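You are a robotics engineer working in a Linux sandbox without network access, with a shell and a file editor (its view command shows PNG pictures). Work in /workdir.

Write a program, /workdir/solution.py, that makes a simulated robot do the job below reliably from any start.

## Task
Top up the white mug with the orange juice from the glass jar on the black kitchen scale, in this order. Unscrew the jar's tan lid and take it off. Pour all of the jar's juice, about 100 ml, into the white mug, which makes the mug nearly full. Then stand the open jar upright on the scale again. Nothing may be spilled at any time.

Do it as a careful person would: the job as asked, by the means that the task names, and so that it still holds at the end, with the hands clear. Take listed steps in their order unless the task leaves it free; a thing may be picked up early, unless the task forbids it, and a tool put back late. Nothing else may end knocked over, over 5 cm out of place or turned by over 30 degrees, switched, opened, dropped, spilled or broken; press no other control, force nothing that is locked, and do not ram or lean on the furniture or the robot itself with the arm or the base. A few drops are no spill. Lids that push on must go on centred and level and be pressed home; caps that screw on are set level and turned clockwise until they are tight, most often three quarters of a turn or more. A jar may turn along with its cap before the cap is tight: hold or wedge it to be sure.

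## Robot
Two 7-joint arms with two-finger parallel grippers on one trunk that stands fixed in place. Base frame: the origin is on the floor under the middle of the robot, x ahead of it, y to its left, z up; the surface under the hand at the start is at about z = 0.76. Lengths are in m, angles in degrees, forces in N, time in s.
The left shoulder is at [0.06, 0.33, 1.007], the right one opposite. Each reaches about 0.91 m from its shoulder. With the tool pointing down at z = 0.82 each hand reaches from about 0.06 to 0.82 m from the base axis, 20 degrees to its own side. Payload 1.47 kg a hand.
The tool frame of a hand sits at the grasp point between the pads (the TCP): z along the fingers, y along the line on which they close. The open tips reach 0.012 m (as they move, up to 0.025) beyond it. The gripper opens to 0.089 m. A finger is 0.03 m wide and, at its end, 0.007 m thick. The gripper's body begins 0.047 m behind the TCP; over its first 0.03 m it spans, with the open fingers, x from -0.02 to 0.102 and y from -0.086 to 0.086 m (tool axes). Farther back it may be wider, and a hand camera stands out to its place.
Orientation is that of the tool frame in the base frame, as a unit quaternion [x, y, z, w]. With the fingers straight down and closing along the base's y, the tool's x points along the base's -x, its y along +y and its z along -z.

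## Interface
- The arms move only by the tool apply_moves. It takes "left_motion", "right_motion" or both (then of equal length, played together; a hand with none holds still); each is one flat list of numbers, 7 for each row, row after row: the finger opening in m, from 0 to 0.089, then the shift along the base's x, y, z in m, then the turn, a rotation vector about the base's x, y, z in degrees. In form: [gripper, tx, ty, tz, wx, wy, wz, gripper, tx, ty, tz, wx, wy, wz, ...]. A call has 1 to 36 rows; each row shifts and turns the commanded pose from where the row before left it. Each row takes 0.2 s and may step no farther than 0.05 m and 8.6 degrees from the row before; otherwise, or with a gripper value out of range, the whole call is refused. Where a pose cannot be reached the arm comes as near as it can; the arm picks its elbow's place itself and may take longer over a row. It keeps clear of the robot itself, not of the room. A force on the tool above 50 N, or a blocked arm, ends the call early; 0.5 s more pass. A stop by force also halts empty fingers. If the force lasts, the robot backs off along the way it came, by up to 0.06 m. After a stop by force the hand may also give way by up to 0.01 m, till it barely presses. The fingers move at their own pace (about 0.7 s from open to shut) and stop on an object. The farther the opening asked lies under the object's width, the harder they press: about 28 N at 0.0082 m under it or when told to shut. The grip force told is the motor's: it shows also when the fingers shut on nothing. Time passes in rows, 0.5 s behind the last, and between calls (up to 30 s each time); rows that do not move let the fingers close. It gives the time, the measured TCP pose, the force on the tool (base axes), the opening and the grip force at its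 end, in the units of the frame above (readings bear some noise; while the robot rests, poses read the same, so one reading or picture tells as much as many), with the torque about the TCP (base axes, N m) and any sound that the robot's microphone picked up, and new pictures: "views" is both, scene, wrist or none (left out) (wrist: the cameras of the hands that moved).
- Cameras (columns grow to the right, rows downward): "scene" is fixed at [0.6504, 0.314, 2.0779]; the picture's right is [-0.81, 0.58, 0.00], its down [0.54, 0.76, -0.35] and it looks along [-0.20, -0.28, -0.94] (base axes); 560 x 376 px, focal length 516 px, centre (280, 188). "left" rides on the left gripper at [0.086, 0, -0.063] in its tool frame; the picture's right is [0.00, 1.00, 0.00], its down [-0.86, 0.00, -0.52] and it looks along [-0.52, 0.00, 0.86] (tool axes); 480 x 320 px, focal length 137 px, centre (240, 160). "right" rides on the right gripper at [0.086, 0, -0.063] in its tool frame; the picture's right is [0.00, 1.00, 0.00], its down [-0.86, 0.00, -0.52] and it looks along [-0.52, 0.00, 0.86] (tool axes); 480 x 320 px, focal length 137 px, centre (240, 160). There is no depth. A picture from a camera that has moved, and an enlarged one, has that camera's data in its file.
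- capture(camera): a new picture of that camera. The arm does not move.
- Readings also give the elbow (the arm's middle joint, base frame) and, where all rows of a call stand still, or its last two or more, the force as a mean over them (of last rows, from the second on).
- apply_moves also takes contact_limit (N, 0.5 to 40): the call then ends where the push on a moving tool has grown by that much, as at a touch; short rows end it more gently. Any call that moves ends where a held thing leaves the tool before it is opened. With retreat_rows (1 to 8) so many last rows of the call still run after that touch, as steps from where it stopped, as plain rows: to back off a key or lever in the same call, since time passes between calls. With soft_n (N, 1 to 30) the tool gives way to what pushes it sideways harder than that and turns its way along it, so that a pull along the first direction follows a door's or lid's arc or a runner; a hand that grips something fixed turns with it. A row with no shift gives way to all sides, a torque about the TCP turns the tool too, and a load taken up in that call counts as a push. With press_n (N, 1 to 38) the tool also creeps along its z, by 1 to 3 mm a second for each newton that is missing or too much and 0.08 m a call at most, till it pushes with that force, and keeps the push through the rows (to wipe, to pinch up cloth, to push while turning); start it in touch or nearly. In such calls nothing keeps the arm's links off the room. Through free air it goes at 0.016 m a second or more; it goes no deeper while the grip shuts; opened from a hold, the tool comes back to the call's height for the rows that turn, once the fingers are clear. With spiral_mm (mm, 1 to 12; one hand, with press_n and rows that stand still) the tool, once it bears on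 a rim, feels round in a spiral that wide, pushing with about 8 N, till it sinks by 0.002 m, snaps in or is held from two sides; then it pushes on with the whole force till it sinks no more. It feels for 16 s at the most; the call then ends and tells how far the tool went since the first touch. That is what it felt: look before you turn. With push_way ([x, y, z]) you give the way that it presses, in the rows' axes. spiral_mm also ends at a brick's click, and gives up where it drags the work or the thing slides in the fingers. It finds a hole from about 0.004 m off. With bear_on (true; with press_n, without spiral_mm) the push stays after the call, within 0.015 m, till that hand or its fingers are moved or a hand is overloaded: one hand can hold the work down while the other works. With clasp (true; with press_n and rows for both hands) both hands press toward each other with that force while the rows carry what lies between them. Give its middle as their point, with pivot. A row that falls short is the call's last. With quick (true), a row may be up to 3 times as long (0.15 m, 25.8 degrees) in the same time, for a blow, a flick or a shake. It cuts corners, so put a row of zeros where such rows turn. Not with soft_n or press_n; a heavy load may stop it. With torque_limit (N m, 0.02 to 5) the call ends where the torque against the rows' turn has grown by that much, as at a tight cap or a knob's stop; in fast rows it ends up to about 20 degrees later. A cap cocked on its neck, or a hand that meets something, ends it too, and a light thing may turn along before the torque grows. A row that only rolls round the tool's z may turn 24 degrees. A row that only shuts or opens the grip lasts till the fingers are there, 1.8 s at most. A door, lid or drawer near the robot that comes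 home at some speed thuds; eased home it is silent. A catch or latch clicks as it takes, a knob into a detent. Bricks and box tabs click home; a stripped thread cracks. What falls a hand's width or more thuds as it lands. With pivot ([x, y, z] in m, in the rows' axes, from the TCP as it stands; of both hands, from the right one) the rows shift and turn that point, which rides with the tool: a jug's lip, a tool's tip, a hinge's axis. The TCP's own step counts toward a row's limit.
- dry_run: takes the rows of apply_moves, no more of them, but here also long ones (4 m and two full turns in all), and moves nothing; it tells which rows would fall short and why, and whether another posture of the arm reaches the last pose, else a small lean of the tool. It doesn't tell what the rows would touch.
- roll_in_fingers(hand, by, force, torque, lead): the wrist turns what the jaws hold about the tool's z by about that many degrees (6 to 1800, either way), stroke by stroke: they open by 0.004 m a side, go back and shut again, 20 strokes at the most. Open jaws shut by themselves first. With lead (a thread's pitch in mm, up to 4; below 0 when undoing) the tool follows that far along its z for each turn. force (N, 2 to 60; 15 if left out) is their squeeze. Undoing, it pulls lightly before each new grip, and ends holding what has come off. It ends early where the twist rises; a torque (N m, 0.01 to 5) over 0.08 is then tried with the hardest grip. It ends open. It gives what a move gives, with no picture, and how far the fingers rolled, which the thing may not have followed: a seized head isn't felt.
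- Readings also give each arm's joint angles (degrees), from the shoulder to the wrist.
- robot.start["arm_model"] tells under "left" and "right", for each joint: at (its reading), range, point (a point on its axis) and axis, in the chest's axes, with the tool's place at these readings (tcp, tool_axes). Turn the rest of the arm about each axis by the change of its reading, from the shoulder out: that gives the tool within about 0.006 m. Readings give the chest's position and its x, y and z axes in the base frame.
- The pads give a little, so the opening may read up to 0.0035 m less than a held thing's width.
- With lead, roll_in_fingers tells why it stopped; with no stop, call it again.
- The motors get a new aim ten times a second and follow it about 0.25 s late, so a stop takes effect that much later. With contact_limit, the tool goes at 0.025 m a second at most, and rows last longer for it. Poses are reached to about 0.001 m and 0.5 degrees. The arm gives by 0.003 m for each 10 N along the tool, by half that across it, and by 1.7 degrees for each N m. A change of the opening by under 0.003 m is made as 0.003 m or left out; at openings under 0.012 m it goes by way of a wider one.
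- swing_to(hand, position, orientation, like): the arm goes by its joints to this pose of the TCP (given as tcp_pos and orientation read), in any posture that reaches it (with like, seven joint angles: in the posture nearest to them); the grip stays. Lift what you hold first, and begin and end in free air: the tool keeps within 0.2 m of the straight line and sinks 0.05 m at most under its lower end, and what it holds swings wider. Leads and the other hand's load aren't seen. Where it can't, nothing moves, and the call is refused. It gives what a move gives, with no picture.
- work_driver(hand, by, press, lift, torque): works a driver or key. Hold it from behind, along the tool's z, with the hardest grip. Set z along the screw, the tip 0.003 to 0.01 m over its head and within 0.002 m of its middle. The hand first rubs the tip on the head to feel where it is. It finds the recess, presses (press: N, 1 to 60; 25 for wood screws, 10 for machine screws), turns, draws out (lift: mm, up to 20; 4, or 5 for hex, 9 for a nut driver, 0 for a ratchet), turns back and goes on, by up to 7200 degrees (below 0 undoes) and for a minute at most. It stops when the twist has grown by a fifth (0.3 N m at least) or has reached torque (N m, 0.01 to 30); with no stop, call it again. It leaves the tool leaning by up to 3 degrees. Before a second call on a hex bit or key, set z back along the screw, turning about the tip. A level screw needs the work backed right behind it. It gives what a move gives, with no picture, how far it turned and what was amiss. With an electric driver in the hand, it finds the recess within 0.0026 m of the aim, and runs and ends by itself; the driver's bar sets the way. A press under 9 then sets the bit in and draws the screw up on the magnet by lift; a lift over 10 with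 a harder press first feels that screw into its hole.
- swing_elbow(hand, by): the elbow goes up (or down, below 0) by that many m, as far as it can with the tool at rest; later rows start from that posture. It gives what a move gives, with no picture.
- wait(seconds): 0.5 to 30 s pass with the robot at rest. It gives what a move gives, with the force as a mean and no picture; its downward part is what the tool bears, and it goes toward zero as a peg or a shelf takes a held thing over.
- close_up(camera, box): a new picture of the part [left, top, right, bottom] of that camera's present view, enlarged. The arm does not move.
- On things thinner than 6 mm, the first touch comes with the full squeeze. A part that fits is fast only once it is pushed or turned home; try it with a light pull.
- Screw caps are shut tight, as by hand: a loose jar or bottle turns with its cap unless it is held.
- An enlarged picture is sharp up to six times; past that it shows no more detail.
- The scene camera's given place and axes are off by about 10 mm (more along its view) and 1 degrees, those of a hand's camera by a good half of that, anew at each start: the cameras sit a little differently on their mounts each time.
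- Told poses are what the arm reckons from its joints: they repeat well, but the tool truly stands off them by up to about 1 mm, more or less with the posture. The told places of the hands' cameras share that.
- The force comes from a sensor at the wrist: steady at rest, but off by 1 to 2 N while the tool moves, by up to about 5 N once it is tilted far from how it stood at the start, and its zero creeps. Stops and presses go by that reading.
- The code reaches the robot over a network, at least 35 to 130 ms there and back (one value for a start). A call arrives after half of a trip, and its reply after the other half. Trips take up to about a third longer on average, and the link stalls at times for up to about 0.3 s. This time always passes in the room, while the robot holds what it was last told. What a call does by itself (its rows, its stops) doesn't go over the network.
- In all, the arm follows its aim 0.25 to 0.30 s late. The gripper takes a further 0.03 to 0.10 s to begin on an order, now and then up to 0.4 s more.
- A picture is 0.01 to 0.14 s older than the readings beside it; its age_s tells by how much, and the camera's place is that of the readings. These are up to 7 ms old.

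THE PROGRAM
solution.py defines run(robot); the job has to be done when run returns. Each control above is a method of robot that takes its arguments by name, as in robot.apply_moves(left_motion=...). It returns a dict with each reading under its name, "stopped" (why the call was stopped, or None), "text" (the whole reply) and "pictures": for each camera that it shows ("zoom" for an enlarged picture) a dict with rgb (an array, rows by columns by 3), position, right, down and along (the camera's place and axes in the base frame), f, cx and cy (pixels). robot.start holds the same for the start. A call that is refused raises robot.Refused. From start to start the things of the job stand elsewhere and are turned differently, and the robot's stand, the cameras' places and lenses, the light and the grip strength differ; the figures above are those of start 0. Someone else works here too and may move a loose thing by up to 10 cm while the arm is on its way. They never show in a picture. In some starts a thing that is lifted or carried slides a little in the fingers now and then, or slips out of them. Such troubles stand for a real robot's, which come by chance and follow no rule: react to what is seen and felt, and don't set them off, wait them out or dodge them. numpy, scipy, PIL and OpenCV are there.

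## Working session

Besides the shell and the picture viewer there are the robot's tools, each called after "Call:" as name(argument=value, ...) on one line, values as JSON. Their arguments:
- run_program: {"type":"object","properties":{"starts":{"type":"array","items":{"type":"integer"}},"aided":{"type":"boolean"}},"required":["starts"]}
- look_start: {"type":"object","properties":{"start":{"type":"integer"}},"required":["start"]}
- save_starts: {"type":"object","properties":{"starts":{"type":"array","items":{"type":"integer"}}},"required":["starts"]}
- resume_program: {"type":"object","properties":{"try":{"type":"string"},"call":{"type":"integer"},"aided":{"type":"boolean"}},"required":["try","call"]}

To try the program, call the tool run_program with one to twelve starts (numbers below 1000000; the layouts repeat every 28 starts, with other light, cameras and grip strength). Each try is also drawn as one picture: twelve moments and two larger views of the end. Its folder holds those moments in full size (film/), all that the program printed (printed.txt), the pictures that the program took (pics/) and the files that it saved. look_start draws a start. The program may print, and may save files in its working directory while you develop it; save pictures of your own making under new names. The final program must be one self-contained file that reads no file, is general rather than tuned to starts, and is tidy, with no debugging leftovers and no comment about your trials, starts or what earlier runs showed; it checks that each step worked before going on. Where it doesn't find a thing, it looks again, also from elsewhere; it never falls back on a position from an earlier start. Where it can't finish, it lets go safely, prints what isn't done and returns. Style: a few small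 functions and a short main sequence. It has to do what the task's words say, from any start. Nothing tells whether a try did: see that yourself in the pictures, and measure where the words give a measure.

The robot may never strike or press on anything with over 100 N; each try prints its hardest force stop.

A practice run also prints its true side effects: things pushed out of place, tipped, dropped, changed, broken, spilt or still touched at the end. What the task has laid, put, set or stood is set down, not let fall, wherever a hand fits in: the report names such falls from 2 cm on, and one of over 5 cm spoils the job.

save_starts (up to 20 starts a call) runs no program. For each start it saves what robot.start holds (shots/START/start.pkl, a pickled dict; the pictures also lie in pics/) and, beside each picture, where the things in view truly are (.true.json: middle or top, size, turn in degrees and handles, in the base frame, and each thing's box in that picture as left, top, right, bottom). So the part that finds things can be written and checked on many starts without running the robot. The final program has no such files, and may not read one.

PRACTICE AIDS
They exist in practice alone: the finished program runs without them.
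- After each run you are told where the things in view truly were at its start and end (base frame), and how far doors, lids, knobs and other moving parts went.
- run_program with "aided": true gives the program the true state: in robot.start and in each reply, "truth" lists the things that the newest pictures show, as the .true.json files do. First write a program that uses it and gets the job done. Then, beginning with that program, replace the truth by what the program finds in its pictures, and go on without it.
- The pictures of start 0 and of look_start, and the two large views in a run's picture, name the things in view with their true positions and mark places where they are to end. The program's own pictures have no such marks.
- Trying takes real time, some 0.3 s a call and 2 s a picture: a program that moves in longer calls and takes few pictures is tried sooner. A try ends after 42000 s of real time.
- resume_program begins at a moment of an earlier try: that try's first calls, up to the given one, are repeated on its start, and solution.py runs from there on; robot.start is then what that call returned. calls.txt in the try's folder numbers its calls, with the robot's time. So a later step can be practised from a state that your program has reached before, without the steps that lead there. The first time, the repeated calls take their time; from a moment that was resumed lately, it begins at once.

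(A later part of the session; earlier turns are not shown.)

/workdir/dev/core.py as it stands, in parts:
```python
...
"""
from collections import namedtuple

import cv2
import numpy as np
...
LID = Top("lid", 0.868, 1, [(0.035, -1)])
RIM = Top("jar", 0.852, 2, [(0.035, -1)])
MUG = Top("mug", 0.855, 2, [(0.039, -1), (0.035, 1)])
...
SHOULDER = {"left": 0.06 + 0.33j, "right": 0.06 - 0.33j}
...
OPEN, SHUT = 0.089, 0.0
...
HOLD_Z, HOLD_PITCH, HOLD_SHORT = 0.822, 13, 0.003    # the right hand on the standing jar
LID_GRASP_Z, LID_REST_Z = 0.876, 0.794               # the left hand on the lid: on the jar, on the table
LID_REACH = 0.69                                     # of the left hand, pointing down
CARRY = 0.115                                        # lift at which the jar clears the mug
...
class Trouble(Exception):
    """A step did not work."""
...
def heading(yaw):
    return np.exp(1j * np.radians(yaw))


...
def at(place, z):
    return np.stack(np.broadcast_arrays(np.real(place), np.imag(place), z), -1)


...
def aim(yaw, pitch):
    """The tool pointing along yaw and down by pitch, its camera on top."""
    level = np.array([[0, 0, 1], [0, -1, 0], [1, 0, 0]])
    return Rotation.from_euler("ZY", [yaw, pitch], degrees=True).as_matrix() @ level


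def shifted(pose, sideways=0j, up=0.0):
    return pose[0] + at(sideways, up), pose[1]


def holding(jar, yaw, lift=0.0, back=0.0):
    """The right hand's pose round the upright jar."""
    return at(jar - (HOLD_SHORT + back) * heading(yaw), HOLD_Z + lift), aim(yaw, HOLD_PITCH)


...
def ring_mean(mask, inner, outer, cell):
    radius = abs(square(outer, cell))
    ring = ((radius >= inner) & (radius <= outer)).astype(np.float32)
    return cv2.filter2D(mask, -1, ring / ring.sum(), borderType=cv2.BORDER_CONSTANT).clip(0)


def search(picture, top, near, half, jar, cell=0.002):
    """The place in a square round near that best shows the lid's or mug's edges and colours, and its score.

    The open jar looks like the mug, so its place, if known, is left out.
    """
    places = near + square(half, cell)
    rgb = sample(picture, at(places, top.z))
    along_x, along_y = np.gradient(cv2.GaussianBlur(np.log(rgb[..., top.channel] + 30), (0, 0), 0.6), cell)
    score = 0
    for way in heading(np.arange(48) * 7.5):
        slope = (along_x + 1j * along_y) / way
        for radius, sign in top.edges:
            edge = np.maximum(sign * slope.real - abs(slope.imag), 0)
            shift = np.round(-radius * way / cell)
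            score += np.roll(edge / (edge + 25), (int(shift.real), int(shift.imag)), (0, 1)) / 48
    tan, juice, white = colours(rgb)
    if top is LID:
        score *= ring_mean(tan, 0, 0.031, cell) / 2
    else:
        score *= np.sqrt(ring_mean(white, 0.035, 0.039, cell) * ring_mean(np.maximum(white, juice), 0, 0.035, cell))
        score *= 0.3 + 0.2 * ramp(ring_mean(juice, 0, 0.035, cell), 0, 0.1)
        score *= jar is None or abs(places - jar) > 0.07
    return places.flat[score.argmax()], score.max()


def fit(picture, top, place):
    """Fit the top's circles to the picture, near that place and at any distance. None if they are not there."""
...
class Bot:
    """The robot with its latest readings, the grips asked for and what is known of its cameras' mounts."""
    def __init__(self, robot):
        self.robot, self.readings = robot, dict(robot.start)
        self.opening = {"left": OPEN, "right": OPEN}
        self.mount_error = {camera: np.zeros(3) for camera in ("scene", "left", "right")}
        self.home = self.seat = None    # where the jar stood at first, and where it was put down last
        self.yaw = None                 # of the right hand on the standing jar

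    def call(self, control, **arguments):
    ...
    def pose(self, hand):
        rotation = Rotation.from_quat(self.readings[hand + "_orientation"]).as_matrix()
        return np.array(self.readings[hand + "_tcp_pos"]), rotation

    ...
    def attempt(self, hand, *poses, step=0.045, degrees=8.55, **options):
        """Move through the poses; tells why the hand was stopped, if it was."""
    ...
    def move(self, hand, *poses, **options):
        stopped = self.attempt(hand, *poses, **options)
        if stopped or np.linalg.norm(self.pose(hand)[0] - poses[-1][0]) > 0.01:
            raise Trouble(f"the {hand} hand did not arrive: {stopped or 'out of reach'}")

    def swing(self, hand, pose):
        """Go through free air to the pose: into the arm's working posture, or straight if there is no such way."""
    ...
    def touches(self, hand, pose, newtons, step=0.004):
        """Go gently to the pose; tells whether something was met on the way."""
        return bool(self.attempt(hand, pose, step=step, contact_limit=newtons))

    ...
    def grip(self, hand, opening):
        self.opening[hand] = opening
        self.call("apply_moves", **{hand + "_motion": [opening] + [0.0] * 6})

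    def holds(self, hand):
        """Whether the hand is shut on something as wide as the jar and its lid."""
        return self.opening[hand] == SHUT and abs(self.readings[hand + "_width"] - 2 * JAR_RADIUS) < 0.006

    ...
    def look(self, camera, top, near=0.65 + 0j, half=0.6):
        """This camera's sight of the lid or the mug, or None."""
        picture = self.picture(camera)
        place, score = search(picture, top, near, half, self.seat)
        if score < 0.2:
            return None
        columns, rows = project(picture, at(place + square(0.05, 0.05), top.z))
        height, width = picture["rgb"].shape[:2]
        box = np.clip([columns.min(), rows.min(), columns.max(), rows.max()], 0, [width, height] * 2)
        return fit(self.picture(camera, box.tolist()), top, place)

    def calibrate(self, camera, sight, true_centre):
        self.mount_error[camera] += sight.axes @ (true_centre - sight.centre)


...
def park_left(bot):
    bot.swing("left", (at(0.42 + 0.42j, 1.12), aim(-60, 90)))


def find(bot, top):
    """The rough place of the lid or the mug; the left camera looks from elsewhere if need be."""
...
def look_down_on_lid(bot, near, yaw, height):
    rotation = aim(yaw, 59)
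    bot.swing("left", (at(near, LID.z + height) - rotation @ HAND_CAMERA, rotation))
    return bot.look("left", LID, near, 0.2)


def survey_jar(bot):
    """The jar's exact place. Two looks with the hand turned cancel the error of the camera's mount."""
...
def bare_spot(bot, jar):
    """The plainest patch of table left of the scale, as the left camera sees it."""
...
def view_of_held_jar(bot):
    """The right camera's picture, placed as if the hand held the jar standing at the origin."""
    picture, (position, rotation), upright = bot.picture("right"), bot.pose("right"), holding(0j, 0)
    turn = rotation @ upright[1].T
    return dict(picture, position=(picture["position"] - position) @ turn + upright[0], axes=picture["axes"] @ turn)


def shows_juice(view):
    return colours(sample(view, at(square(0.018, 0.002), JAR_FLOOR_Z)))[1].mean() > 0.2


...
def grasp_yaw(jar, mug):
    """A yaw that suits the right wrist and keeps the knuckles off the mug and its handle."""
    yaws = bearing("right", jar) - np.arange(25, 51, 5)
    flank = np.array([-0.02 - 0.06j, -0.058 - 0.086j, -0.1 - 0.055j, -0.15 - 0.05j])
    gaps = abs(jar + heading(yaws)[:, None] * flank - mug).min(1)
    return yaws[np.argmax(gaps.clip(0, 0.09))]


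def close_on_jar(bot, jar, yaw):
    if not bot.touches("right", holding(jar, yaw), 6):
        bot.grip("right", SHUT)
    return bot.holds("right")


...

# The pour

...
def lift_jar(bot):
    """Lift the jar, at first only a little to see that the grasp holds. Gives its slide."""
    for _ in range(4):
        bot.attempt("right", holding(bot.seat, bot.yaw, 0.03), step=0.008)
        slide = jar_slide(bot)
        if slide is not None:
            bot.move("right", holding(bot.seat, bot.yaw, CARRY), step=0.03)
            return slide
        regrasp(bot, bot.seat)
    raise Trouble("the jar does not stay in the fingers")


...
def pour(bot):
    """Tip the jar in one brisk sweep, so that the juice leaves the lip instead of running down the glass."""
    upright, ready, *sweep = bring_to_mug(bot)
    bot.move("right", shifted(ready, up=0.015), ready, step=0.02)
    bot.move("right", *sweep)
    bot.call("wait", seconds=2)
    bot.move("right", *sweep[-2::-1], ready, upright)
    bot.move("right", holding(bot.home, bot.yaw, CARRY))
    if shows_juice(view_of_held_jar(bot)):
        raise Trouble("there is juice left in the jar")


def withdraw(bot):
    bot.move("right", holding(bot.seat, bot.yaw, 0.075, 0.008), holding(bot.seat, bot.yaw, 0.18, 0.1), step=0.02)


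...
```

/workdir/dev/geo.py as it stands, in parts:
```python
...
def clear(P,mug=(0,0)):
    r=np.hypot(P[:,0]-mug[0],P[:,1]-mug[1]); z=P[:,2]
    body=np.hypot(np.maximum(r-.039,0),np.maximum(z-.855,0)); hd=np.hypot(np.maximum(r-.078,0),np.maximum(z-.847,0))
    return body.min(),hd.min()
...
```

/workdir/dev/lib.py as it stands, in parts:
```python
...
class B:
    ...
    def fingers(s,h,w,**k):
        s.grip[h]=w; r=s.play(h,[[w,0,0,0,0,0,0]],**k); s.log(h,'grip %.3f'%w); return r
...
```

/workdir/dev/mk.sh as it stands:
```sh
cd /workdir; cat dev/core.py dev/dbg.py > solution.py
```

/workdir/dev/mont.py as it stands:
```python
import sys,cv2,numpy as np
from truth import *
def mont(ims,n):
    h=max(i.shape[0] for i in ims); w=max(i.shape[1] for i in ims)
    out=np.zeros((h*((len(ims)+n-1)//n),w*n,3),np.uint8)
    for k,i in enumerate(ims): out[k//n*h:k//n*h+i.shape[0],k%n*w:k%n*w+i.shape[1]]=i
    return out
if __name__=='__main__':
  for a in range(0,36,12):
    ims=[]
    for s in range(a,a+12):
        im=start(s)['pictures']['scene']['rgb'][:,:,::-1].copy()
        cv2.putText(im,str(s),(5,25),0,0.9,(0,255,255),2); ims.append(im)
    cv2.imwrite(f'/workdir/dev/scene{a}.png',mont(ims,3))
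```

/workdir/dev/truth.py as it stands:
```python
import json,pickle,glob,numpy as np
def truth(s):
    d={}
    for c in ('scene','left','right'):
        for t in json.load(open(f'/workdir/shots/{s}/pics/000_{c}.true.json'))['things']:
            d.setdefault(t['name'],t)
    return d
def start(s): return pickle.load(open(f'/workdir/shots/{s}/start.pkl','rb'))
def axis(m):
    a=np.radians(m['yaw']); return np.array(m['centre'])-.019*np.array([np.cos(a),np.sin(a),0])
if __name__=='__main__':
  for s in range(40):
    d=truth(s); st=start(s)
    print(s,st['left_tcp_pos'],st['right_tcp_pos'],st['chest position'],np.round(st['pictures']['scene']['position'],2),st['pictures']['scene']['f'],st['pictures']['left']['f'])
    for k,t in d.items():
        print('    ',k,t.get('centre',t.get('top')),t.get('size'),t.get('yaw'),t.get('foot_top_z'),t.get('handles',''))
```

```bash
cd /workdir && cp dev/core.py dev/core_v2.py && python - <<'E'
s=open('dev/core.py').read()
def rep(a,b):
    global s
    assert s.count(a)==1,(s.count(a),a)
    s=s.replace(a,b)
rep('''    """The place in a square round near that best shows the lid's or mug's edges and colours, and its score.

    The open jar looks like the mug, so its place, if known, is left out.
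    """''','''    """The place in a square round near that best shows the top's edges and colours, and its score.

    The open jar resembles the mug, so the mug is not sought at the jar's place.
    """''')
rep('''        score *= ring_mean(tan, 0, 0.031, cell) / 2
    else:
''','''        score *= ring_mean(tan, 0, 0.031, cell) / 2
    elif top is MUG:
''')
rep('''        """This camera's sight of the lid or the mug, or None."""''','''        """This camera's sight of the top, or None."""''')
rep('''        self.home = self.seat = None    # where the jar stood at first, and where it was put down last
        self.yaw = None                 # of the right hand on the standing jar
''','''        self.home = self.seat = None    # where the jar stood at first, and where it stood last
        self.yaw = None                 # of the right hand on the standing jar
        self.jar_top = LID
''')
i=s.index('def close_on_jar('); j=s.index('# The pour')
s=s[:i]+'''def over_jar(bot):
    return holding(bot.seat, bot.yaw, 0.075, 0.008)


def close_on_jar(bot):
    bot.move("right", over_jar(bot))
    if not bot.touches("right", holding(bot.seat, bot.yaw), 6):
        bot.grip("right", SHUT)
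    return bot.holds("right")


def take_jar(bot):
    """Close the right hand round the jar where it stands. Gives a free spot for the lid."""
    for _ in range(3):
        bot.home = bot.seat = jar = survey_jar(bot)
        spot = bare_spot(bot, jar)
        park_left(bot)
        sight = bot.look("scene", LID, jar, 0.12)
        if sight and abs(sight.place - jar) < 0.04:
            bot.calibrate("scene", sight, at(jar, LID.z))
        bot.yaw = grasp_yaw(jar, find(bot, MUG))
        bot.swing("right", holding(jar, bot.yaw, 0.12, 0.1))
        sight = bot.look("right", LID, jar, 0.12)
        if sight and abs(sight.place - jar) < 0.02:
            if close_on_jar(bot):
                bot.calibrate("right", sight, at(jar, LID.z))
                return spot
            bot.grip("right", OPEN)
            bot.move("right", over_jar(bot))
        bot.move("right", holding(jar - 0.2j, bot.yaw, 0.25, 0.15))
    raise Trouble("the jar could not be grasped")


def set_down(bot, hand, pose):
    """Lower what the hand holds toward the pose until it is borne from below."""
    for _ in range(4):
        before = bot.pose(hand)[0][2]
        touched = bot.touches(hand, shifted(pose, up=-0.004), 3.5, step=0.003)
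        height = bot.pose(hand)[0][2]
        if not touched or height < pose[0][2] + 0.003 or height > before - 0.002:
            break


def stand_jar(bot, place):
    """Stand the jar at the place on the scale, let go and see where it stands, also if it slipped out."""
    if bot.holds("right") and bot.pose("right")[0][2] > HOLD_Z + 0.06:
        bot.attempt("right", holding(place, bot.yaw, CARRY), holding(place, bot.yaw, 0.045), step=0.035, degrees=6)
    if bot.holds("right"):
        set_down(bot, "right", holding(place, bot.yaw))
    bot.grip("right", OPEN)
    bot.seat = complex(*bot.pose("right")[0][:2]) + HOLD_SHORT * heading(bot.yaw)
    bot.move("right", over_jar(bot), step=0.02)
    sight = bot.look("right", bot.jar_top, bot.seat, 0.08)
    if not sight or abs(sight.centre[2] - bot.jar_top.z) > 0.01:
        raise Trouble("the jar is not standing on the scale")
    bot.seat = sight.place


def regrasp(bot, place):
    for _ in range(3):
        stand_jar(bot, place)
        if close_on_jar(bot):
            return
    raise Trouble("the jar could not be grasped again")


# The lid

def bring_in_reach(bot):
    """Where the left hand cannot reach the lid, stand the jar nearer to it on the scale."""
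    too_far = abs(bot.home - SHOULDER["left"]) - LID_REACH
    if too_far > 0:
        nearer = bot.home + min(1.1 * too_far, 0.075) * heading(142)
        bot.attempt("right", holding(bot.home, bot.yaw, 0.008), holding(nearer, bot.yaw, 0.008), step=0.012)
        regrasp(bot, nearer)


def unscrew_lid(bot):
    """Turn the lid back by a full turn, slowly so that the pads do not skid, and draw it off. Tells if it came."""
    sight = look_down_on_lid(bot, bot.seat, bot.yaw, 0.25)
    if not sight or abs(sight.place - bot.seat) > 0.012:
        return False
    start, end = ((at(sight.place, LID_GRASP_Z), aim(bot.yaw + turn, 90)) for turn in (-36, 36))
    bot.move("left", (at(sight.place, LID_GRASP_Z + 0.09), aim(bot.yaw - 36, 78)), shifted(start, up=0.035))
    if bot.touches("left", start, 8):
        return False
    for stroke in range(5):
        if stroke:
            bot.grip("left", 0.084)
            bot.move("left", start)
        bot.grip("left", SHUT)
        if not bot.holds("left") or bot.attempt("left", end, degrees=2.05):
            return False
    bot.attempt("left", shifted(end, up=0.028), step=0.001)
    return bot.holds("left") and bot.readings["left_wrist_force"][2] > -5


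def lay_lid(bot, spot):
    rest, aside = (at(spot, LID_REST_Z), aim(0, 90)), shifted(bot.pose("left"), 0.1j * heading(bot.yaw))
    bot.attempt("left", aside, shifted(rest, up=0.05), shifted(rest, up=0.015), step=0.03)
    if bot.holds("left"):
        set_down(bot, "left", rest)
    else:
        print("The lid slipped out of the fingers.")


def clear_hand(bot, hand):
    """Open the hand and take it straight up."""
    bot.grip(hand, OPEN)
    position, rotation = bot.pose(hand)
    bot.attempt(hand, (np.maximum(position, [-np.inf, -np.inf, 0.96]), rotation), step=0.03)


def take_lid_off(bot, spot):
    """Take the lid off and lay it on the spot; the open jar's rim then calibrates the right camera."""
    for _ in range(3):
        if unscrew_lid(bot):
            lay_lid(bot, spot)
        clear_hand(bot, "left")
        park_left(bot)
        view = view_of_held_jar(bot)
        rim = fit(view, RIM, 0j)
        if rim and shows_juice(view):
            bot.calibrate("right", rim, at(0j, RIM.z))
            bot.jar_top = RIM
            return
        regrasp(bot, bot.seat)
    raise Trouble("the lid does not come off")


'''+s[j:]
rep('''        if slide is not None:
            bot.move("right", holding(bot.seat, bot.yaw, CARRY), step=0.03)
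            return slide
        regrasp(bot, bot.seat)
''','''        if slide is not None:
            if not bot.attempt("right", holding(bot.seat, bot.yaw, CARRY), step=0.03) and bot.holds("right"):
                return slide
            print("The jar slipped out of the fingers; juice may be spilled.")
        regrasp(bot, bot.seat)
''')
rep('''    bot.move("right", holding(bot.home, bot.yaw, CARRY))
    if shows_juice(view_of_held_jar(bot)):
''','''    bot.attempt("right", holding(bot.home, bot.yaw, CARRY))
    if bot.holds("right") and shows_juice(view_of_held_jar(bot)):
''')
i=s.index('def withdraw(')
s=s[:i]+'''def put_jar_back(bot):
    stand_jar(bot, bot.home)
    if abs(bot.seat - bot.home) > 0.025 and close_on_jar(bot):
        bot.attempt("right", holding(bot.seat, bot.yaw, 0.008), holding(bot.home, bot.yaw, 0.008), step=0.012)
        stand_jar(bot, bot.home)
    bot.move("right", holding(bot.seat, bot.yaw, 0.18, 0.1), step=0.03)


def let_go(bot):
    """Stand the jar on the scale if it is still held, and take both hands clear."""
    with suppress(Trouble, bot.robot.Refused):
        clear_hand(bot, "left")
        park_left(bot)
    with suppress(Trouble, bot.robot.Refused):
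        if bot.holds("right"):
            stand_jar(bot, bot.seat)
    with suppress(Trouble, bot.robot.Refused):
        clear_hand(bot, "right")


def run(robot):
    bot = Bot(robot)
    to_do = ["take the lid off", "pour the juice", "stand the jar on the scale"]
    try:
        bot.attempt("right", (at(0.36 - 0.25j, 1.15), bot.pose("right")[1]))
        park_left(bot)
        lid_spot = take_jar(bot)
        bring_in_reach(bot)
        take_lid_off(bot, lid_spot)
        to_do.pop(0)
        pour(bot)
        to_do.pop(0)
        put_jar_back(bot)
    except (Trouble, robot.Refused) as trouble:
        print(f"Not done: {', '.join(to_do)} ({trouble}).")
        let_go(bot)
'''
rep('from collections import namedtuple\n','from collections import namedtuple\nfrom contextlib import suppress\n')
open('dev/core.py','w').write(s)
E
bash dev/mk.sh; python -m pyflakes dev/core.py 2>/dev/null; python -c "import ast;ast.parse(open('solution.py').read())"
```

```text
(no output)
```

Call:
run_program(starts=[106,112,117,121,125,130,134,138])

```text
start 106: the program ran to its end; ended at 147 s after 79 calls; force stops 0; side effects: none; picture: runs/031_start106/film.png
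truly, at the start (base frame, m): frosted glass jar middle [0.678, 0.1, 0.815], turned -90.0 degrees; mug middle [0.603, -0.149, 0.807], turned -175.0 degrees; kitchen scale pan top [0.678, 0.1, 0.778], turned -90.0 degrees
truly, at the end (base frame, m): frosted glass jar middle [0.678, 0.099, 0.815], turned -93.0 degrees; mug middle [0.603, -0.149, 0.807], turned -175.0 degrees; kitchen scale pan top [0.678, 0.1, 0.778], turned -90.0 degrees; kitchen scale tare button middle [0.574, 0.045, 0.779], slid to -0.0 (shut 0.0, open 0.002); kitchen scale middle [0.66, 0.1, 0.769], turned -90.0 degrees; lid middle [0.628, 0.294, 0.773], turned -169.0 degrees; cross screwdriver middle [0.8, -0.03, 0.775], turned -96.0 degrees; marker pen middle [0.88, 0.1, 0.769], turned -10.0 degrees; steel nut middle [0.9, -0.06, 0.764], turned -59.0 degrees; hook bin middle [0.92, 0.225, 0.822], turned -90.0 degrees; steel washer middle [0.88, -0.13, 0.761], turned -33.0 degrees; steel washer middle [0.935, -0.03, 0.761], turned -81.0 degrees; test box switch middle [0.809, -0.25, 0.812], turned to -12.0 degrees (shut -12.0, open 12.0); black test button middle [0.84, -0.228, 0.812], slid to -0.0 (shut 0.0, open 0.002)
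truly, parts that move: kitchen scale tare button slides from 0 (shut) to 2 (open) mm: -0 at the start, -0 to -0 on the way, -0 at the end; black test button slides from 0 (shut) to 2 (open) mm: -0 at the start, -0 to -0 on the way, -0 at the end; test box switch turns from -12 (shut) to 12 (open) degrees: -12 at the start, -12 to -12 on the way, -12 at the end; front test outlet slides from 0 (shut) to 0 (open) mm: -0 at the start, -0 to -0 on the way, -0 at the end; red reset button slides from 0 (shut) to 2 (open) mm: -0 at the start, -0 to -0 on the way, -0 at the end; rear test outlet slides from 0 (shut) to 0 (open) mm: -0 at the start, -0 to -0 on the way, -0 at the end
jar 0.6775 0.0987; slide [0, 0, 0]; slide [0, 0, 0];

start 112: the program ran to its end; ended at 147 s after 77 calls; force stops 0; side effects: none; picture: runs/031_start112/film.png
truly, at the start (base frame, m): frosted glass jar middle [0.578, 0.2, 0.815], turned -90.0 degrees; mug middle [0.475, -0.133, 0.807], turned -10.0 degrees; kitchen scale pan top [0.578, 0.2, 0.778], turned -90.0 degrees; lid middle [0.578, 0.2, 0.855], turned -90.0 degrees; kitchen scale tare button middle [0.474, 0.145, 0.779], slid to -0.0 (shut 0.0, open 0.002)
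truly, at the end (base frame, m): frosted glass jar middle [0.576, 0.2, 0.815], turned -82.0 degrees; mug middle [0.475, -0.133, 0.807], turned -10.0 degrees; kitchen scale pan top [0.578, 0.2, 0.778], turned -90.0 degrees; kitchen scale tare button middle [0.474, 0.145, 0.779], slid to -0.0 (shut 0.0, open 0.002); kitchen scale middle [0.56, 0.2, 0.769], turned -90.0 degrees; cross screwdriver middle [0.7, 0.07, 0.775], turned -96.0 degrees; lid middle [0.524, 0.395, 0.773], turned -171.0 degrees; marker pen middle [0.78, 0.2, 0.769], turned -10.0 degrees; steel nut middle [0.8, 0.04, 0.764], turned -59.0 degrees; steel washer middle [0.78, -0.03, 0.761], turned -33.0 degrees; test box switch middle [0.709, -0.15, 0.812], turned to -12.0 degrees (shut -12.0, open 12.0); hook bin middle [0.82, 0.325, 0.822], turned -90.0 degrees; black test button middle [0.74, -0.128, 0.812], slid to -0.0 (shut 0.0, open 0.002); steel washer middle [0.835, 0.07, 0.761], turned -81.0 degrees; steel nut middle [0.825, 0.0, 0.764], turned -33.0 degrees
truly, parts that move: kitchen scale tare button slides from 0 (shut) to 2 (open) mm: -0 at the start, -0 to -0 on the way, -0 at the end; test box switch turns from -12 (shut) to 12 (open) degrees: -12 at the start, -12 to -12 on the way, -12 at the end; black test button slides from 0 (shut) to 2 (open) mm: -0 at the start, -0 to -0 on the way, -0 at the end; red reset button slides from 0 (shut) to 2 (open) mm: -0 at the start, -0 to -0 on the way, -0 at the end; front test outlet slides from 0 (shut) to 0 (open) mm: -0 at the start, -0 to -0 on the way, -0 at the end; rear test outlet slides from 0 (shut) to 0 (open) mm: -0 at the start, -0 to -0 on the way, -0 at the end
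jar 0.5787 0.1998; slide [0, 0, 0]; slide [0, 0, 0];

start 117: the program ran to its end; ended at 151 s after 77 calls; force stops 0; side effects: none; picture: runs/031_start117/film.png
truly, at the start (base frame, m): frosted glass jar middle [0.728, 0.2, 0.815], turned -90.0 degrees; mug middle [0.725, -0.044, 0.807], turned 79.0 degrees; kitchen scale pan top [0.728, 0.2, 0.778], turned -90.0 degrees
truly, at the end (base frame, m): frosted glass jar middle [0.729, 0.199, 0.815], turned -89.0 degrees; mug middle [0.725, -0.044, 0.807], turned 79.0 degrees; kitchen scale pan top [0.728, 0.2, 0.778], turned -90.0 degrees; kitchen scale tare button middle [0.624, 0.145, 0.779], slid to -0.0 (shut 0.0, open 0.002); kitchen scale middle [0.71, 0.2, 0.769], turned -90.0 degrees; lid middle [0.678, 0.395, 0.773], turned -172.0 degrees; cross screwdriver middle [0.85, 0.07, 0.775], turned -96.0 degrees; marker pen middle [0.93, 0.2, 0.769], turned -10.0 degrees; steel nut middle [0.95, 0.04, 0.764], turned -59.0 degrees; hook bin middle [0.97, 0.325, 0.822], turned -90.0 degrees; steel washer middle [0.93, -0.03, 0.761], turned -33.0 degrees; test box switch middle [0.859, -0.15, 0.812], turned to -12.0 degrees (shut -12.0, open 12.0); steel washer middle [0.985, 0.07, 0.761], turned -81.0 degrees; black test button middle [0.89, -0.128, 0.812], slid to -0.0 (shut 0.0, open 0.002)
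truly, parts that move: kitchen scale tare button slides from 0 (shut) to 2 (open) mm: -0 at the start, -0 to -0 on the way, -0 at the end; test box switch turns from -12 (shut) to 12 (open) degrees: -12 at the start, -12 to -12 on the way, -12 at the end; black test button slides from 0 (shut) to 2 (open) mm: -0 at the start, -0 to -0 on the way, -0 at the end; red reset button slides from 0 (shut) to 2 (open) mm: -0 at the start, -0 to -0 on the way, -0 at the end; front test outlet slides from 0 (shut) to 0 (open) mm: -0 at the start, -0 to -0 on the way, -0 at the end; rear test outlet slides from 0 (shut) to 0 (open) mm: -0 at the start, -0 to -0 on the way, -0 at the end
jar 0.7269 0.1991; slide [0, 0, 0]; slide [0, 1, -1];

start 121: the program ran to its end; ended at 143 s after 77 calls; force stops 0; side effects: none; picture: runs/031_start121/film.png
truly, at the start (base frame, m): frosted glass jar middle [0.628, 0.1, 0.815], turned -90.0 degrees; mug middle [0.57, -0.321, 0.807], turned -102.0 degrees; kitchen scale pan top [0.628, 0.1, 0.778], turned -90.0 degrees; kitchen scale tare button middle [0.524, 0.045, 0.779], slid to -0.0 (shut 0.0, open 0.002); lid middle [0.628, 0.1, 0.855], turned -90.0 degrees
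truly, at the end (base frame, m): frosted glass jar middle [0.628, 0.1, 0.815], turned -90.0 degrees; mug middle [0.57, -0.321, 0.807], turned -102.0 degrees; kitchen scale pan top [0.628, 0.1, 0.778], turned -90.0 degrees; kitchen scale tare button middle [0.524, 0.045, 0.779], slid to -0.0 (shut 0.0, open 0.002); kitchen scale middle [0.61, 0.1, 0.769], turned -90.0 degrees; lid middle [0.578, 0.295, 0.773], turned -171.0 degrees; cross screwdriver middle [0.75, -0.03, 0.775], turned -96.0 degrees; marker pen middle [0.83, 0.1, 0.769], turned -10.0 degrees; steel nut middle [0.85, -0.06, 0.764], turned -59.0 degrees; hook bin middle [0.87, 0.225, 0.822], turned -90.0 degrees; steel washer middle [0.83, -0.13, 0.761], turned -33.0 degrees; test box switch middle [0.759, -0.25, 0.812], turned to -12.0 degrees (shut -12.0, open 12.0); steel washer middle [0.885, -0.03, 0.761], turned -81.0 degrees
truly, parts that move: kitchen scale tare button slides from 0 (shut) to 2 (open) mm: -0 at the start, -0 to -0 on the way, -0 at the end; test box switch turns from -12 (shut) to 12 (open) degrees: -12 at the start, -12 to -12 on the way, -12 at the end; black test button slides from 0 (shut) to 2 (open) mm: -0 at the start, -0 to -0 on the way, -0 at the end; red reset button slides from 0 (shut) to 2 (open) mm: -0 at the start, -0 to -0 on the way, -0 at the end; front test outlet slides from 0 (shut) to 0 (open) mm: -0 at the start, -0 to -0 on the way, -0 at the end; rear test outlet slides from 0 (shut) to 0 (open) mm: -0 at the start, -0 to -0 on the way, -0 at the end
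jar 0.6300 0.0991; slide [0, 0, 0]; slide [-1, 0, -1];

start 125: the program ran to its end; ended at 147 s after 82 calls; force stops 0; side effects: none; picture: runs/031_start125/film.png
truly, at the start (base frame, m): frosted glass jar middle [0.578, 0.25, 0.815], turned -90.0 degrees; mug middle [0.486, 0.082, 0.807], turned -125.0 degrees; kitchen scale pan top [0.578, 0.25, 0.778], turned -90.0 degrees; kitchen scale tare button middle [0.474, 0.195, 0.779], slid to -0.0 (shut 0.0, open 0.002); lid middle [0.578, 0.25, 0.855], turned -90.0 degrees; kitchen scale middle [0.56, 0.25, 0.769], turned -90.0 degrees
truly, at the end (base frame, m): frosted glass jar middle [0.579, 0.251, 0.815], turned -90.0 degrees; mug middle [0.486, 0.082, 0.807], turned -125.0 degrees; kitchen scale pan top [0.578, 0.25, 0.778], turned -90.0 degrees; kitchen scale middle [0.56, 0.25, 0.769], turned -90.0 degrees; cross screwdriver middle [0.7, 0.12, 0.775], turned -96.0 degrees; lid middle [0.528, 0.446, 0.773], turned -169.0 degrees; marker pen middle [0.78, 0.25, 0.769], turned -10.0 degrees; hook bin middle [0.82, 0.375, 0.822], turned -90.0 degrees; steel nut middle [0.8, 0.09, 0.764], turned -59.0 degrees; steel washer middle [0.835, 0.12, 0.761], turned -81.0 degrees; steel washer middle [0.78, 0.02, 0.761], turned -33.0 degrees; steel nut middle [0.825, 0.05, 0.764], turned -33.0 degrees; flashlight middle [0.91, 0.2, 0.782], turned -78.0 degrees; black test button middle [0.74, -0.078, 0.812], slid to -0.0 (shut 0.0, open 0.002); test box switch middle [0.709, -0.1, 0.812], turned to -12.0 degrees (shut -12.0, open 12.0); ink pad middle [0.85, 0.52, 0.768], turned -90.0 degrees
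truly, parts that move: kitchen scale tare button slides from 0 (shut) to 2 (open) mm: -0 at the start, -0 to -0 on the way, -0 at the end; test box switch turns from -12 (shut) to 12 (open) degrees: -12 at the start, -12 to -12 on the way, -12 at the end; black test button slides from 0 (shut) to 2 (open) mm: -0 at the start, -0 to -0 on the way, -0 at the end; red reset button slides from 0 (shut) to 2 (open) mm: -0 at the start, -0 to -0 on the way, -0 at the end; front test outlet slides from 0 (shut) to 0 (open) mm: -0 at the start, -0 to -0 on the way, -0 at the end; rear test outlet slides from 0 (shut) to 0 (open) mm: -0 at the start, -0 to -0 on the way, -0 at the end
jar 0.5786 0.2510; slide [0, 0, 0]; slide [-3, 0, -5]; Not done: stand the jar on the scale (the jar is not standing on the scale).

start 130: the program ran to its end; ended at 158 s after 86 calls; force stops 0; side effects: none; picture: runs/031_start130/film.png
truly, at the start (base frame, m): frosted glass jar middle [0.728, 0.1, 0.815], turned -90.0 degrees; mug middle [0.668, -0.105, 0.807], turned -50.0 degrees; kitchen scale pan top [0.728, 0.1, 0.778], turned -90.0 degrees
truly, at the end (base frame, m): frosted glass jar middle [0.728, 0.098, 0.815], turned -94.0 degrees; mug middle [0.668, -0.105, 0.807], turned -50.0 degrees; kitchen scale pan top [0.728, 0.1, 0.778], turned -90.0 degrees; kitchen scale tare button middle [0.624, 0.045, 0.779], slid to -0.0 (shut 0.0, open 0.002); kitchen scale middle [0.71, 0.1, 0.769], turned -90.0 degrees; lid middle [0.679, 0.295, 0.773], turned -175.0 degrees; cross screwdriver middle [0.85, -0.03, 0.775], turned -96.0 degrees; marker pen middle [0.93, 0.1, 0.769], turned -10.0 degrees; steel nut middle [0.95, -0.06, 0.764], turned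 -59.0 degrees; hook bin middle [0.97, 0.225, 0.822], turned -90.0 degrees; steel washer middle [0.93, -0.13, 0.761], turned -33.0 degrees; steel washer middle [0.985, -0.03, 0.761], turned -81.0 degrees; test box switch middle [0.859, -0.25, 0.812], turned to -12.0 degrees (shut -12.0, open 12.0)
truly, parts that move: kitchen scale tare button slides from 0 (shut) to 2 (open) mm: -0 at the start, -0 to -0 on the way, -0 at the end; black test button slides from 0 (shut) to 2 (open) mm: -0 at the start, -0 to -0 on the way, -0 at the end; test box switch turns from -12 (shut) to 12 (open) degrees: -12 at the start, -12 to -12 on the way, -12 at the end; red reset button slides from 0 (shut) to 2 (open) mm: -0 at the start, -0 to -0 on the way, -0 at the end; front test outlet slides from 0 (shut) to 0 (open) mm: -0 at the start, -0 to -0 on the way, -0 at the end; rear test outlet slides from 0 (shut) to 0 (open) mm: -0 at the start, -0 to -0 on the way, -0 at the end
jar 0.7281 0.0993; REGRASP; slide [0, 0, 0]; slide [0, 0, 0];

start 134: the program ran to its end; ended at 149 s after 77 calls; force stops 0; side effects: none; picture: runs/031_start134/film.png
truly, at the start (base frame, m): frosted glass jar middle [0.678, 0.1, 0.815], turned -90.0 degrees; mug middle [0.603, -0.149, 0.807], turned -175.0 degrees; kitchen scale pan top [0.678, 0.1, 0.778], turned -90.0 degrees; kitchen scale tare button middle [0.574, 0.045, 0.779], slid to -0.0 (shut 0.0, open 0.002); lid middle [0.678, 0.1, 0.855], turned -90.0 degrees; kitchen scale middle [0.66, 0.1, 0.769], turned -90.0 degrees
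truly, at the end (base frame, m): frosted glass jar middle [0.679, 0.101, 0.815], turned -91.0 degrees; mug middle [0.603, -0.149, 0.807], turned -175.0 degrees; kitchen scale pan top [0.678, 0.1, 0.778], turned -90.0 degrees; kitchen scale tare button middle [0.574, 0.045, 0.779], slid to -0.0 (shut 0.0, open 0.002); kitchen scale middle [0.66, 0.1, 0.769], turned -90.0 degrees; lid middle [0.628, 0.294, 0.773], turned -174.0 degrees; cross screwdriver middle [0.8, -0.03, 0.775], turned -96.0 degrees; marker pen middle [0.88, 0.1, 0.769], turned -10.0 degrees; steel nut middle [0.9, -0.06, 0.764], turned -59.0 degrees; hook bin middle [0.92, 0.225, 0.822], turned -90.0 degrees; steel washer middle [0.88, -0.13, 0.761], turned -33.0 degrees; steel washer middle [0.935, -0.03, 0.761], turned -81.0 degrees; test box switch middle [0.809, -0.25, 0.812], turned to -12.0 degrees (shut -12.0, open 12.0)
truly, parts that move: kitchen scale tare button slides from 0 (shut) to 2 (open) mm: -0 at the start, -0 to -0 on the way, -0 at the end; test box switch turns from -12 (shut) to 12 (open) degrees: -12 at the start, -12 to -12 on the way, -12 at the end; black test button slides from 0 (shut) to 2 (open) mm: -0 at the start, -0 to -0 on the way, -0 at the end; red reset button slides from 0 (shut) to 2 (open) mm: -0 at the start, -0 to -0 on the way, -0 at the end; front test outlet slides from 0 (shut) to 0 (open) mm: -0 at the start, -0 to -0 on the way, -0 at the end; rear test outlet slides from 0 (shut) to 0 (open) mm: -0 at the start, -0 to -0 on the way, -0 at the end
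jar 0.6781 0.1002; slide [0, 0, 0]; slide [1, 0, -1];

start 138: the program ran to its end; ended at 187 s after 116 calls; force stops 0; side effects: none; picture: runs/031_start138/film.png
truly, at the start (base frame, m): frosted glass jar middle [0.778, 0.05, 0.815], turned -90.0 degrees; mug middle [0.77, -0.135, 0.807], turned -109.0 degrees; kitchen scale pan top [0.778, 0.05, 0.778], turned -90.0 degrees
truly, at the end (base frame, m): frosted glass jar middle [0.723, 0.098, 0.815], turned -78.0 degrees; mug middle [0.77, -0.135, 0.807], turned -109.0 degrees; kitchen scale pan top [0.778, 0.05, 0.778], turned -90.0 degrees; kitchen scale middle [0.76, 0.05, 0.769], turned -90.0 degrees; kitchen scale tare button middle [0.674, -0.005, 0.779], slid to -0.0 (shut 0.0, open 0.002); lid middle [0.728, 0.245, 0.773], turned -148.0 degrees; cross screwdriver middle [0.9, -0.08, 0.775], turned -96.0 degrees; marker pen middle [0.98, 0.05, 0.769], turned -10.0 degrees; hook bin middle [1.02, 0.175, 0.822], turned -90.0 degrees; steel nut middle [1.0, -0.11, 0.764], turned -59.0 degrees; steel washer middle [1.035, -0.08, 0.761], turned -81.0 degrees; steel washer middle [0.98, -0.18, 0.761], turned -33.0 degrees; intake card middle [0.92, 0.42, 0.76], turned -87.0 degrees; ink pad middle [1.05, 0.32, 0.768], turned -90.0 degrees; steel nut middle [1.025, -0.15, 0.764], turned -33.0 degrees
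truly, parts that move: kitchen scale tare button slides from 0 (shut) to 2 (open) mm: -0 at the start, -0 to -0 on the way, -0 at the end; black test button slides from 0 (shut) to 2 (open) mm: -0 at the start, -0 to -0 on the way, -0 at the end; test box switch turns from -12 (shut) to 12 (open) degrees: -12 at the start, -12 to -12 on the way, -12 at the end
jar 0.7773 0.0501; REGRASP; slide [0, 0, 0]; The jar slipped out of the fingers; juice may be spilled.
REGRASP; slide None; REGRASP; slide None; REGRASP; slide None; REGRASP; Not done: pour the juice, stand the jar on the scale (the jar does not stay in the fingers).
```

```bash
cd /workdir && echo == 125; sed -n '/<< pour /,$p' runs/031_start125/log.txt | cut -c1-200 | head -24; echo == 138; sed -n '/<< unscrew_lid/,$p' runs/031_start138/log.txt | cut -c1-190 | grep -v '^>>' | head -60; ls runs/031_start138/pics | grep png | tr '\n' ' '; ls runs/031_start125/pics | grep png| tr '\n' ' '; cat dev/rp.py dev/off.py
```

```text
== 125
<< pour None
>> stand_jar
134.7 apply r 3 1.4s [0.5753, 0.2502, 0.8661] F [-0.1, 0.1, -2.1] T [-0.02, 0.02, 0.0] w 0.0678 27.6 [53, 51, 7, 82, -118, 51, 134]  
>> set_down
138.5 apply r 17 3.8s [0.576, 0.2504, 0.83] F [0.1, 0.3, -0.1] T [-0.03, 0.11, 0.0] w 0.0678 27.4 [53, 56, 7, 80, -119, 52, 138]  stopped in row 16 (right hand): the force on the tool changed by as mu
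139.7 apply r 5 1.2s [0.576, 0.2504, 0.83] F [0.4, 0.4, 0.7] T [-0.05, 0.11, 0.0] w 0.0678 27.9 [53, 56, 7, 80, -119, 52, 138]  stopped in row 3 (right hand): the force on the tool changed by as much 
<< set_down None
140.9 apply r 1 1.2s [0.5759, 0.2504, 0.8299] F [-0.1, 0.1, 0.2] T [-0.03, 0.04, 0.0] w 0.0883 0.0 [53, 56, 7, 80, -119, 52, 138]  
142.4 apply r 4 1.5s [0.5679, 0.2481, 0.8969] F [-0.2, 0.1, 0.5] T [-0.02, 0.08, 0.0] w 0.0883 0.1 [52, 47, 8, 85, -116, 51, 133]  
  look right jar
   search jar 0.5808 0.2511 score 0.57
   fit jar None
>> let_go
143.4 apply l 1 1.0s [0.42, 0.4197, 1.1196] F [0.0, 0.1, 0.3] T [-0.01, 0.0, -0.01] w 0.089 0.0 [33, -26, -35, 111, -15, 90, -59]  
144.1 apply l 1 0.7s [0.42, 0.4197, 1.1195] F [-0.1, 0.1, 0.3] T [-0.01, -0.01, -0.01] w 0.089 0.1 [33, -26, -35, 111, -15, 90, -59]  
144.9 swing l 0 0.8s [0.42, 0.4197, 1.1196] F [-0.1, 0.1, 0.4] T [-0.02, -0.01, 0.0] w 0.089 0.0 [33, -26, -35, 111, -15, 90, -59]  
145.7 apply r 1 0.8s [0.5679, 0.2483, 0.897] F [0.1, 0.1, 0.4] T [-0.03, 0.08, 0.0] w 0.0883 0.0 [52, 47, 8, 85, -116, 51, 133]  
146.9 apply r 3 1.2s [0.5675, 0.248, 0.96] F [0.0, 0.1, 0.2] T [-0.02, 0.05, -0.02] w 0.0883 0.2 [51, 41, 9, 86, -112, 49, 126]  
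<< let_go None
== 138
<< unscrew_lid True
119.2 apply l 11 2.8s [0.7287, 0.245, 0.81] F [0.5, -0.2, 0.1] T [0.03, 0.06, -0.01] w 0.0689 27.0 [28, 56, -35, 66, 32, 67, -8]  
121.3 apply l 7 2.1s [0.727, 0.2449, 0.7937] F [0.5, 0.2, 0.1] T [-0.02, 0.03, 0.0] w 0.0689 26.7 [28, 57, -35, 67, 32, 65, -8]  stopped in row 7 (left hand): the force on the tool changed b
<< set_down None
122.9 apply l 1 1.6s [0.727, 0.2449, 0.7937] F [0.2, 0.2, -0.1] T [-0.03, 0.03, 0.0] w 0.0888 0.0 [28, 57, -35, 67, 32, 65, -8]  
124.7 apply l 6 1.8s [0.7262, 0.2441, 0.9595] F [0.4, 0.0, -0.2] T [-0.01, 0.06, 0.0] w 0.0888 0.2 [24, 50, -35, 51, 26, 86, -3]  
126.9 swing l 0 2.2s [0.4198, 0.4198, 1.12] F [0.1, 0.5, 0.1] T [-0.07, 0.01, 0.0] w 0.0888 0.1 [32, -26, -35, 111, -14, 90, -60]  
   fit jar (np.complex128(0.0013+0.0009j), array([-0.0018,  0.0006,  0.8574]))
<< shows_juice True
<< take_lid_off None
  look scene mug
   search mug 0.7740 -0.1180 score 0.66
   fit mug (np.complex128(0.7742-0.1183j), array([ 0.7739, -0.1134,  0.8804]))
<< find (0.774171568627451-0.11834313725490195j)
128.9 apply r 4 2.0s [0.7157, 0.0968, 0.8512] F [0.0, 2.3, 0.6] T [-0.07, 0.58, -0.35] w 0.0697 28.1 [34, 53, 9, 82, -125, 48, 138]  
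   fit jar (np.complex128(-0.0002+0.0002j), array([0.    , 0.0002, 0.8517]))
<< jar_slide [ 0.      0.0002 -0.0003]
130.4 apply r 3 1.5s [0.7157, 0.0968, 0.938] F [0.1, 2.4, 3.5] T [-0.07, 0.5, -0.36] w 0.0 20.6 [33, 43, 10, 84, -119, 44, 130]  stopped in row 3 (right hand): the held thing left the tool; 
131.8 apply r 1 1.4s [0.7155, 0.0967, 0.9374] F [-0.2, 3.0, 4.0] T [-0.09, 0.57, -0.46] w 0.0888 0.2 [33, 43, 10, 84, -120, 44, 130]  
133.1 apply r 3 1.3s [0.7079, 0.0965, 0.8968] F [0.3, 2.6, 3.8] T [-0.07, 0.55, -0.39] w 0.0888 0.1 [34, 46, 9, 85, -123, 47, 135]  
  look right jar
   search jar 0.7245 0.0969 score 0.63
   fit jar (np.complex128(0.724+0.0964j), array([0.7242, 0.0964, 0.8513]))
<< stand_jar None
134.0 apply r 1 0.9s [0.7122, 0.0959, 0.8974] F [0.0, 2.8, 3.4] T [-0.09, 0.49, -0.42] w 0.0888 0.1 [34, 47, 9, 84, -123, 46, 134]  
138.4 apply r 19 4.4s [0.7216, 0.0961, 0.8217] F [-0.1, 2.6, 3.9] T [-0.09, 0.56, -0.39] w 0.0888 0.0 [34, 57, 8, 79, -127, 49, 140]  
140.0 apply r 1 1.6s [0.7216, 0.0961, 0.8217] F [-0.6, 2.9, 4.1] T [-0.16, 0.58, -0.42] w 0.0697 27.6 [34, 57, 8, 79, -127, 49, 140]  
<< regrasp None
141.4 apply r 4 1.4s [0.7215, 0.0962, 0.8534] F [-0.2, 2.6, 4.5] T [0.02, 0.56, -0.39] w 0.0697 28.0 [34, 53, 9, 80, -125, 48, 137]  
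   fit jar None
<< jar_slide None
142.6 apply r 12 1.2s [0.7217, 0.0961, 0.8533] F [0.0, 3.0, 4.1] T [-0.02, 0.46, -0.42] w 0.0697 27.6 [34, 53, 9, 80, -126, 48, 137]  stopped in row 3 (right hand): the force on the tool cha
<< set_down None
143.8 apply r 1 1.2s [0.7217, 0.0961, 0.8533] F [0.2, 2.6, 3.7] T [-0.08, 0.54, -0.39] w 0.0888 0.1 [34, 53, 9, 80, -126, 48, 137]  
145.0 apply r 3 1.2s [0.7133, 0.0955, 0.8963] F [-0.1, 2.7, 4.1] T [-0.09, 0.59, -0.41] w 0.0888 0.2 [34, 47, 10, 84, -123, 46, 134]  
  look right jar
   search jar 0.7227 0.0963 score 0.66
   fit jar (np.complex128(0.7237+0.0963j), array([0.7239, 0.0963, 0.8513]))
<< stand_jar None
145.9 apply r 1 0.9s [0.7135, 0.0957, 0.8978] F [-0.2, 2.2, 3.9] T [-0.06, 0.56, -0.34] w 0.0888 0.0 [34, 47, 10, 84, -123, 46, 134]  
150.5 apply r 20 4.6s [0.7207, 0.0956, 0.821] F [0.1, 2.2, 3.9] T [-0.08, 0.55, -0.34] w 0.0888 0.0 [34, 57, 9, 79, -128, 49, 140]  
152.3 apply r 1 1.8s [0.7209, 0.0958, 0.8221] F [0.3, 2.5, 3.8] T [-0.14, 0.5, -0.34] w 0.0697 28.3 [34, 57, 9, 79, -128, 49, 140]  
<< regrasp None
154.2 apply r 4 1.9s [0.7206, 0.0964, 0.8513] F [0.0, 2.9, 0.5] T [-0.09, 0.56, -0.45] w 0.0692 27.3 [34, 54, 9, 80, -125, 48, 137]  
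   fit jar (np.complex128(-0.0089-0.0006j), array([0.    , 0.0002, 0.8309]))
<< jar_slide None
156.0 apply r 12 1.8s [0.7203, 0.0962, 0.8431] F [0.2, 2.1, 1.7] T [-0.07, 0.58, -0.32] w 0.0692 27.9 [34, 54, 9, 80, -126, 48, 138]  stopped in row 6 (right hand): the force on the tool cha
157.1 apply r 9 1.1s [0.7203, 0.0964, 0.8431] F [0.3, 1.9, 1.8] T [-0.05, 0.55, -0.26] w 0.0692 27.7 [34, 54, 9, 80, -126, 48, 138]  stopped in row 3 (right hand): the force on the tool chan
<< set_down None
158.1 apply r 1 1.0s [0.7203, 0.0965, 0.8433] F [-0.6, 2.6, 4.1] T [-0.08, 0.57, -0.4] w 0.0888 0.0 [34, 54, 9, 80, -126, 48, 138]  
159.5 apply r 3 1.4s [0.7127, 0.0958, 0.8972] F [-0.1, 2.7, 3.9] T [-0.08, 0.54, -0.4] w 0.0888 0.0 [34, 47, 10, 84, -123, 47, 134]  
  look right jar
   search jar 0.7233 0.0967 score 0.64
   fit jar (np.complex128(0.723+0.0968j), array([0.7232, 0.0968, 0.8513]))
<< stand_jar None
160.4 apply r 1 0.9s [0.712, 0.0966, 0.8968] F [0.0, 2.2, 3.7] T [-0.07, 0.53, -0.34] w 0.0888 0.2 [33, 47, 10, 85, -124, 47, 135]  
164.8 apply r 19 4.4s [0.7197, 0.0964, 0.8229] F [0.1, 2.5, 3.9] T [-0.08, 0.57, -0.37] w 0.0888 0.0 [34, 57, 9, 79, -127, 49, 139]  
166.0 apply r 1 1.2s [0.7197, 0.0964, 0.8229] F [-0.3, 2.4, 4.2] T [-0.08, 0.68, -0.41] w 0.0692 27.7 [34, 57, 9, 79, -127, 49, 139]  
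<< regrasp None
167.6 apply r 4 1.6s [0.7196, 0.0968, 0.8536] F [-0.4, 3.0, 4.1] T [-0.13, 0.48, -0.47] w 0.0689 21.5 [34, 53, 9, 81, -126, 48, 138]  
000_left.png 000_right.png 000_scene.png 003_scene.png 004_zoom.png 006_left.png 007_zoom.png 010_left.png 011_zoom.png 012_left.png 014_scene.png 015_zoom.png 016_scene.png 017_zoom.png 020_right.png 021_zoom.png 031_right.png 032_zoom.png 038_left.png 039_zoom.png 077_right.png 078_scene.png 079_zoom.png 081_right.png 085_right.png 086_zoom.png 093_right.png 097_right.png 098_zoom.png 104_right.png 110_right.png 111_zoom.png 116_right.png 121_right.png 122_zoom.png 133_right.png 134_zoom.png 137_scene.png 138_zoom.png 000_left.png 000_right.png 000_scene.png 003_scene.png 004_zoom.png 006_left.png 007_zoom.png 010_left.png 011_zoom.png 012_left.png 014_scene.png 015_zoom.png 016_scene.png 017_zoom.png 020_right.png 021_zoom.png 027_left.png 028_zoom.png 066_right.png 067_scene.png 068_zoom.png 070_right.png 075_right.png 076_zoom.png 077_right.png 084_right.png 091_right.png 092_zoom.png 099_scene.png 100_zoom.png import cv2,glob,sys
from mont import mont
ims=[]
for spec in sys.argv[2:]:
    run,sl=spec.split(':',1); f=sorted(glob.glob(f'../runs/{run}/pics/*_right.png')); f=eval('f['+sl+']')
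    for x in f:
        i=cv2.imread(x)[60:300,120:360].copy(); cv2.putText(i,run[9:]+' '+x.split('/')[-1][:3],(3,14),0,.5,(0,255,255),1); ims.append(i)
cv2.imwrite('z.png',mont(ims,int(sys.argv[1])))
import json,glob,cv2,numpy as np,re
def load(f):
    d=json.load(open(f[:-4]+'.json')); d={k:(np.array(v) if isinstance(v,list) else v) for k,v in d.items()}
    d['rgb']=cv2.imread(f)[:,:,::-1].copy(); d['name']=f.split('/')[-1][:-4]; return d
def pics(run): return [load(f) for f in sorted(glob.glob(f'/workdir/runs/{run}/pics/*.png'))]
```

```bash
cd /workdir/dev && python - <<'E'
import cv2
from mont import mont
ims=[]
for f in ['031_start125/pics/091_right','031_start125/pics/092_zoom','031_start138/pics/081_right','031_start138/pics/093_right','031_start138/pics/104_right','031_start138/pics/116_right']:
    i=cv2.resize(cv2.imread(f'../runs/{f}.png'),(480,320)); cv2.putText(i,f[4:],(3,14),0,.5,(0,255,255),1); ims.append(i)
cv2.imwrite('z.png',mont(ims,3))
E
sed -n '/<< unscrew_lid/,$p' ../runs/031_start138/log.txt | cut -c1-190 | grep -v '^>>' | sed -n '60,75p'
```

```text
167.6 apply r 4 1.6s [0.7196, 0.0968, 0.8536] F [-0.4, 3.0, 4.1] T [-0.13, 0.48, -0.47] w 0.0689 21.5 [34, 53, 9, 81, -126, 48, 138]  
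   fit jar (np.complex128(-0.0108-0.0013j), array([ 0.0004, -0.0004,  0.8238]))
<< jar_slide None
168.7 apply r 12 1.1s [0.7197, 0.097, 0.8536] F [0.2, 3.3, 4.1] T [-0.12, 0.45, -0.43] w 0.0689 27.9 [34, 53, 9, 81, -126, 48, 138]  stopped in row 2 (right hand): the force on the tool chan
<< set_down None
170.2 apply r 1 1.5s [0.7197, 0.0969, 0.8535] F [-0.1, 2.9, 4.0] T [-0.09, 0.57, -0.44] w 0.0885 0.0 [34, 53, 9, 81, -126, 48, 138]  
171.4 apply r 3 1.2s [0.7113, 0.0968, 0.8963] F [0.0, 2.2, 3.6] T [-0.07, 0.52, -0.34] w 0.0885 0.3 [33, 47, 10, 84, -122, 47, 134]  
  look right jar
   search jar 0.7227 0.0971 score 0.65
   fit jar (np.complex128(0.7225+0.0971j), array([0.7227, 0.0971, 0.8513]))
<< stand_jar None
172.6 apply r 1 1.2s [0.7118, 0.0962, 0.8978] F [0.2, 3.0, 3.6] T [-0.09, 0.51, -0.45] w 0.0885 0.0 [33, 47, 10, 84, -123, 47, 134]  
177.2 apply r 20 4.6s [0.7198, 0.0966, 0.8212] F [0.3, 2.7, 3.9] T [-0.07, 0.57, -0.4] w 0.0885 0.1 [34, 57, 9, 79, -127, 49, 139]  
178.9 apply r 1 1.7s [0.7199, 0.0967, 0.8216] F [0.2, 2.7, 4.2] T [-0.16, 0.57, -0.41] w 0.0689 27.5 [34, 57, 9, 79, -127, 49, 139]  
<< regrasp None
179.7 apply l 1 0.8s [0.4197, 0.4198, 1.12] F [0.3, 0.2, 0.3] T [-0.03, 0.04, 0.01] w 0.0888 0.0 [32, -26, -35, 111, -14, 90, -60]  
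```

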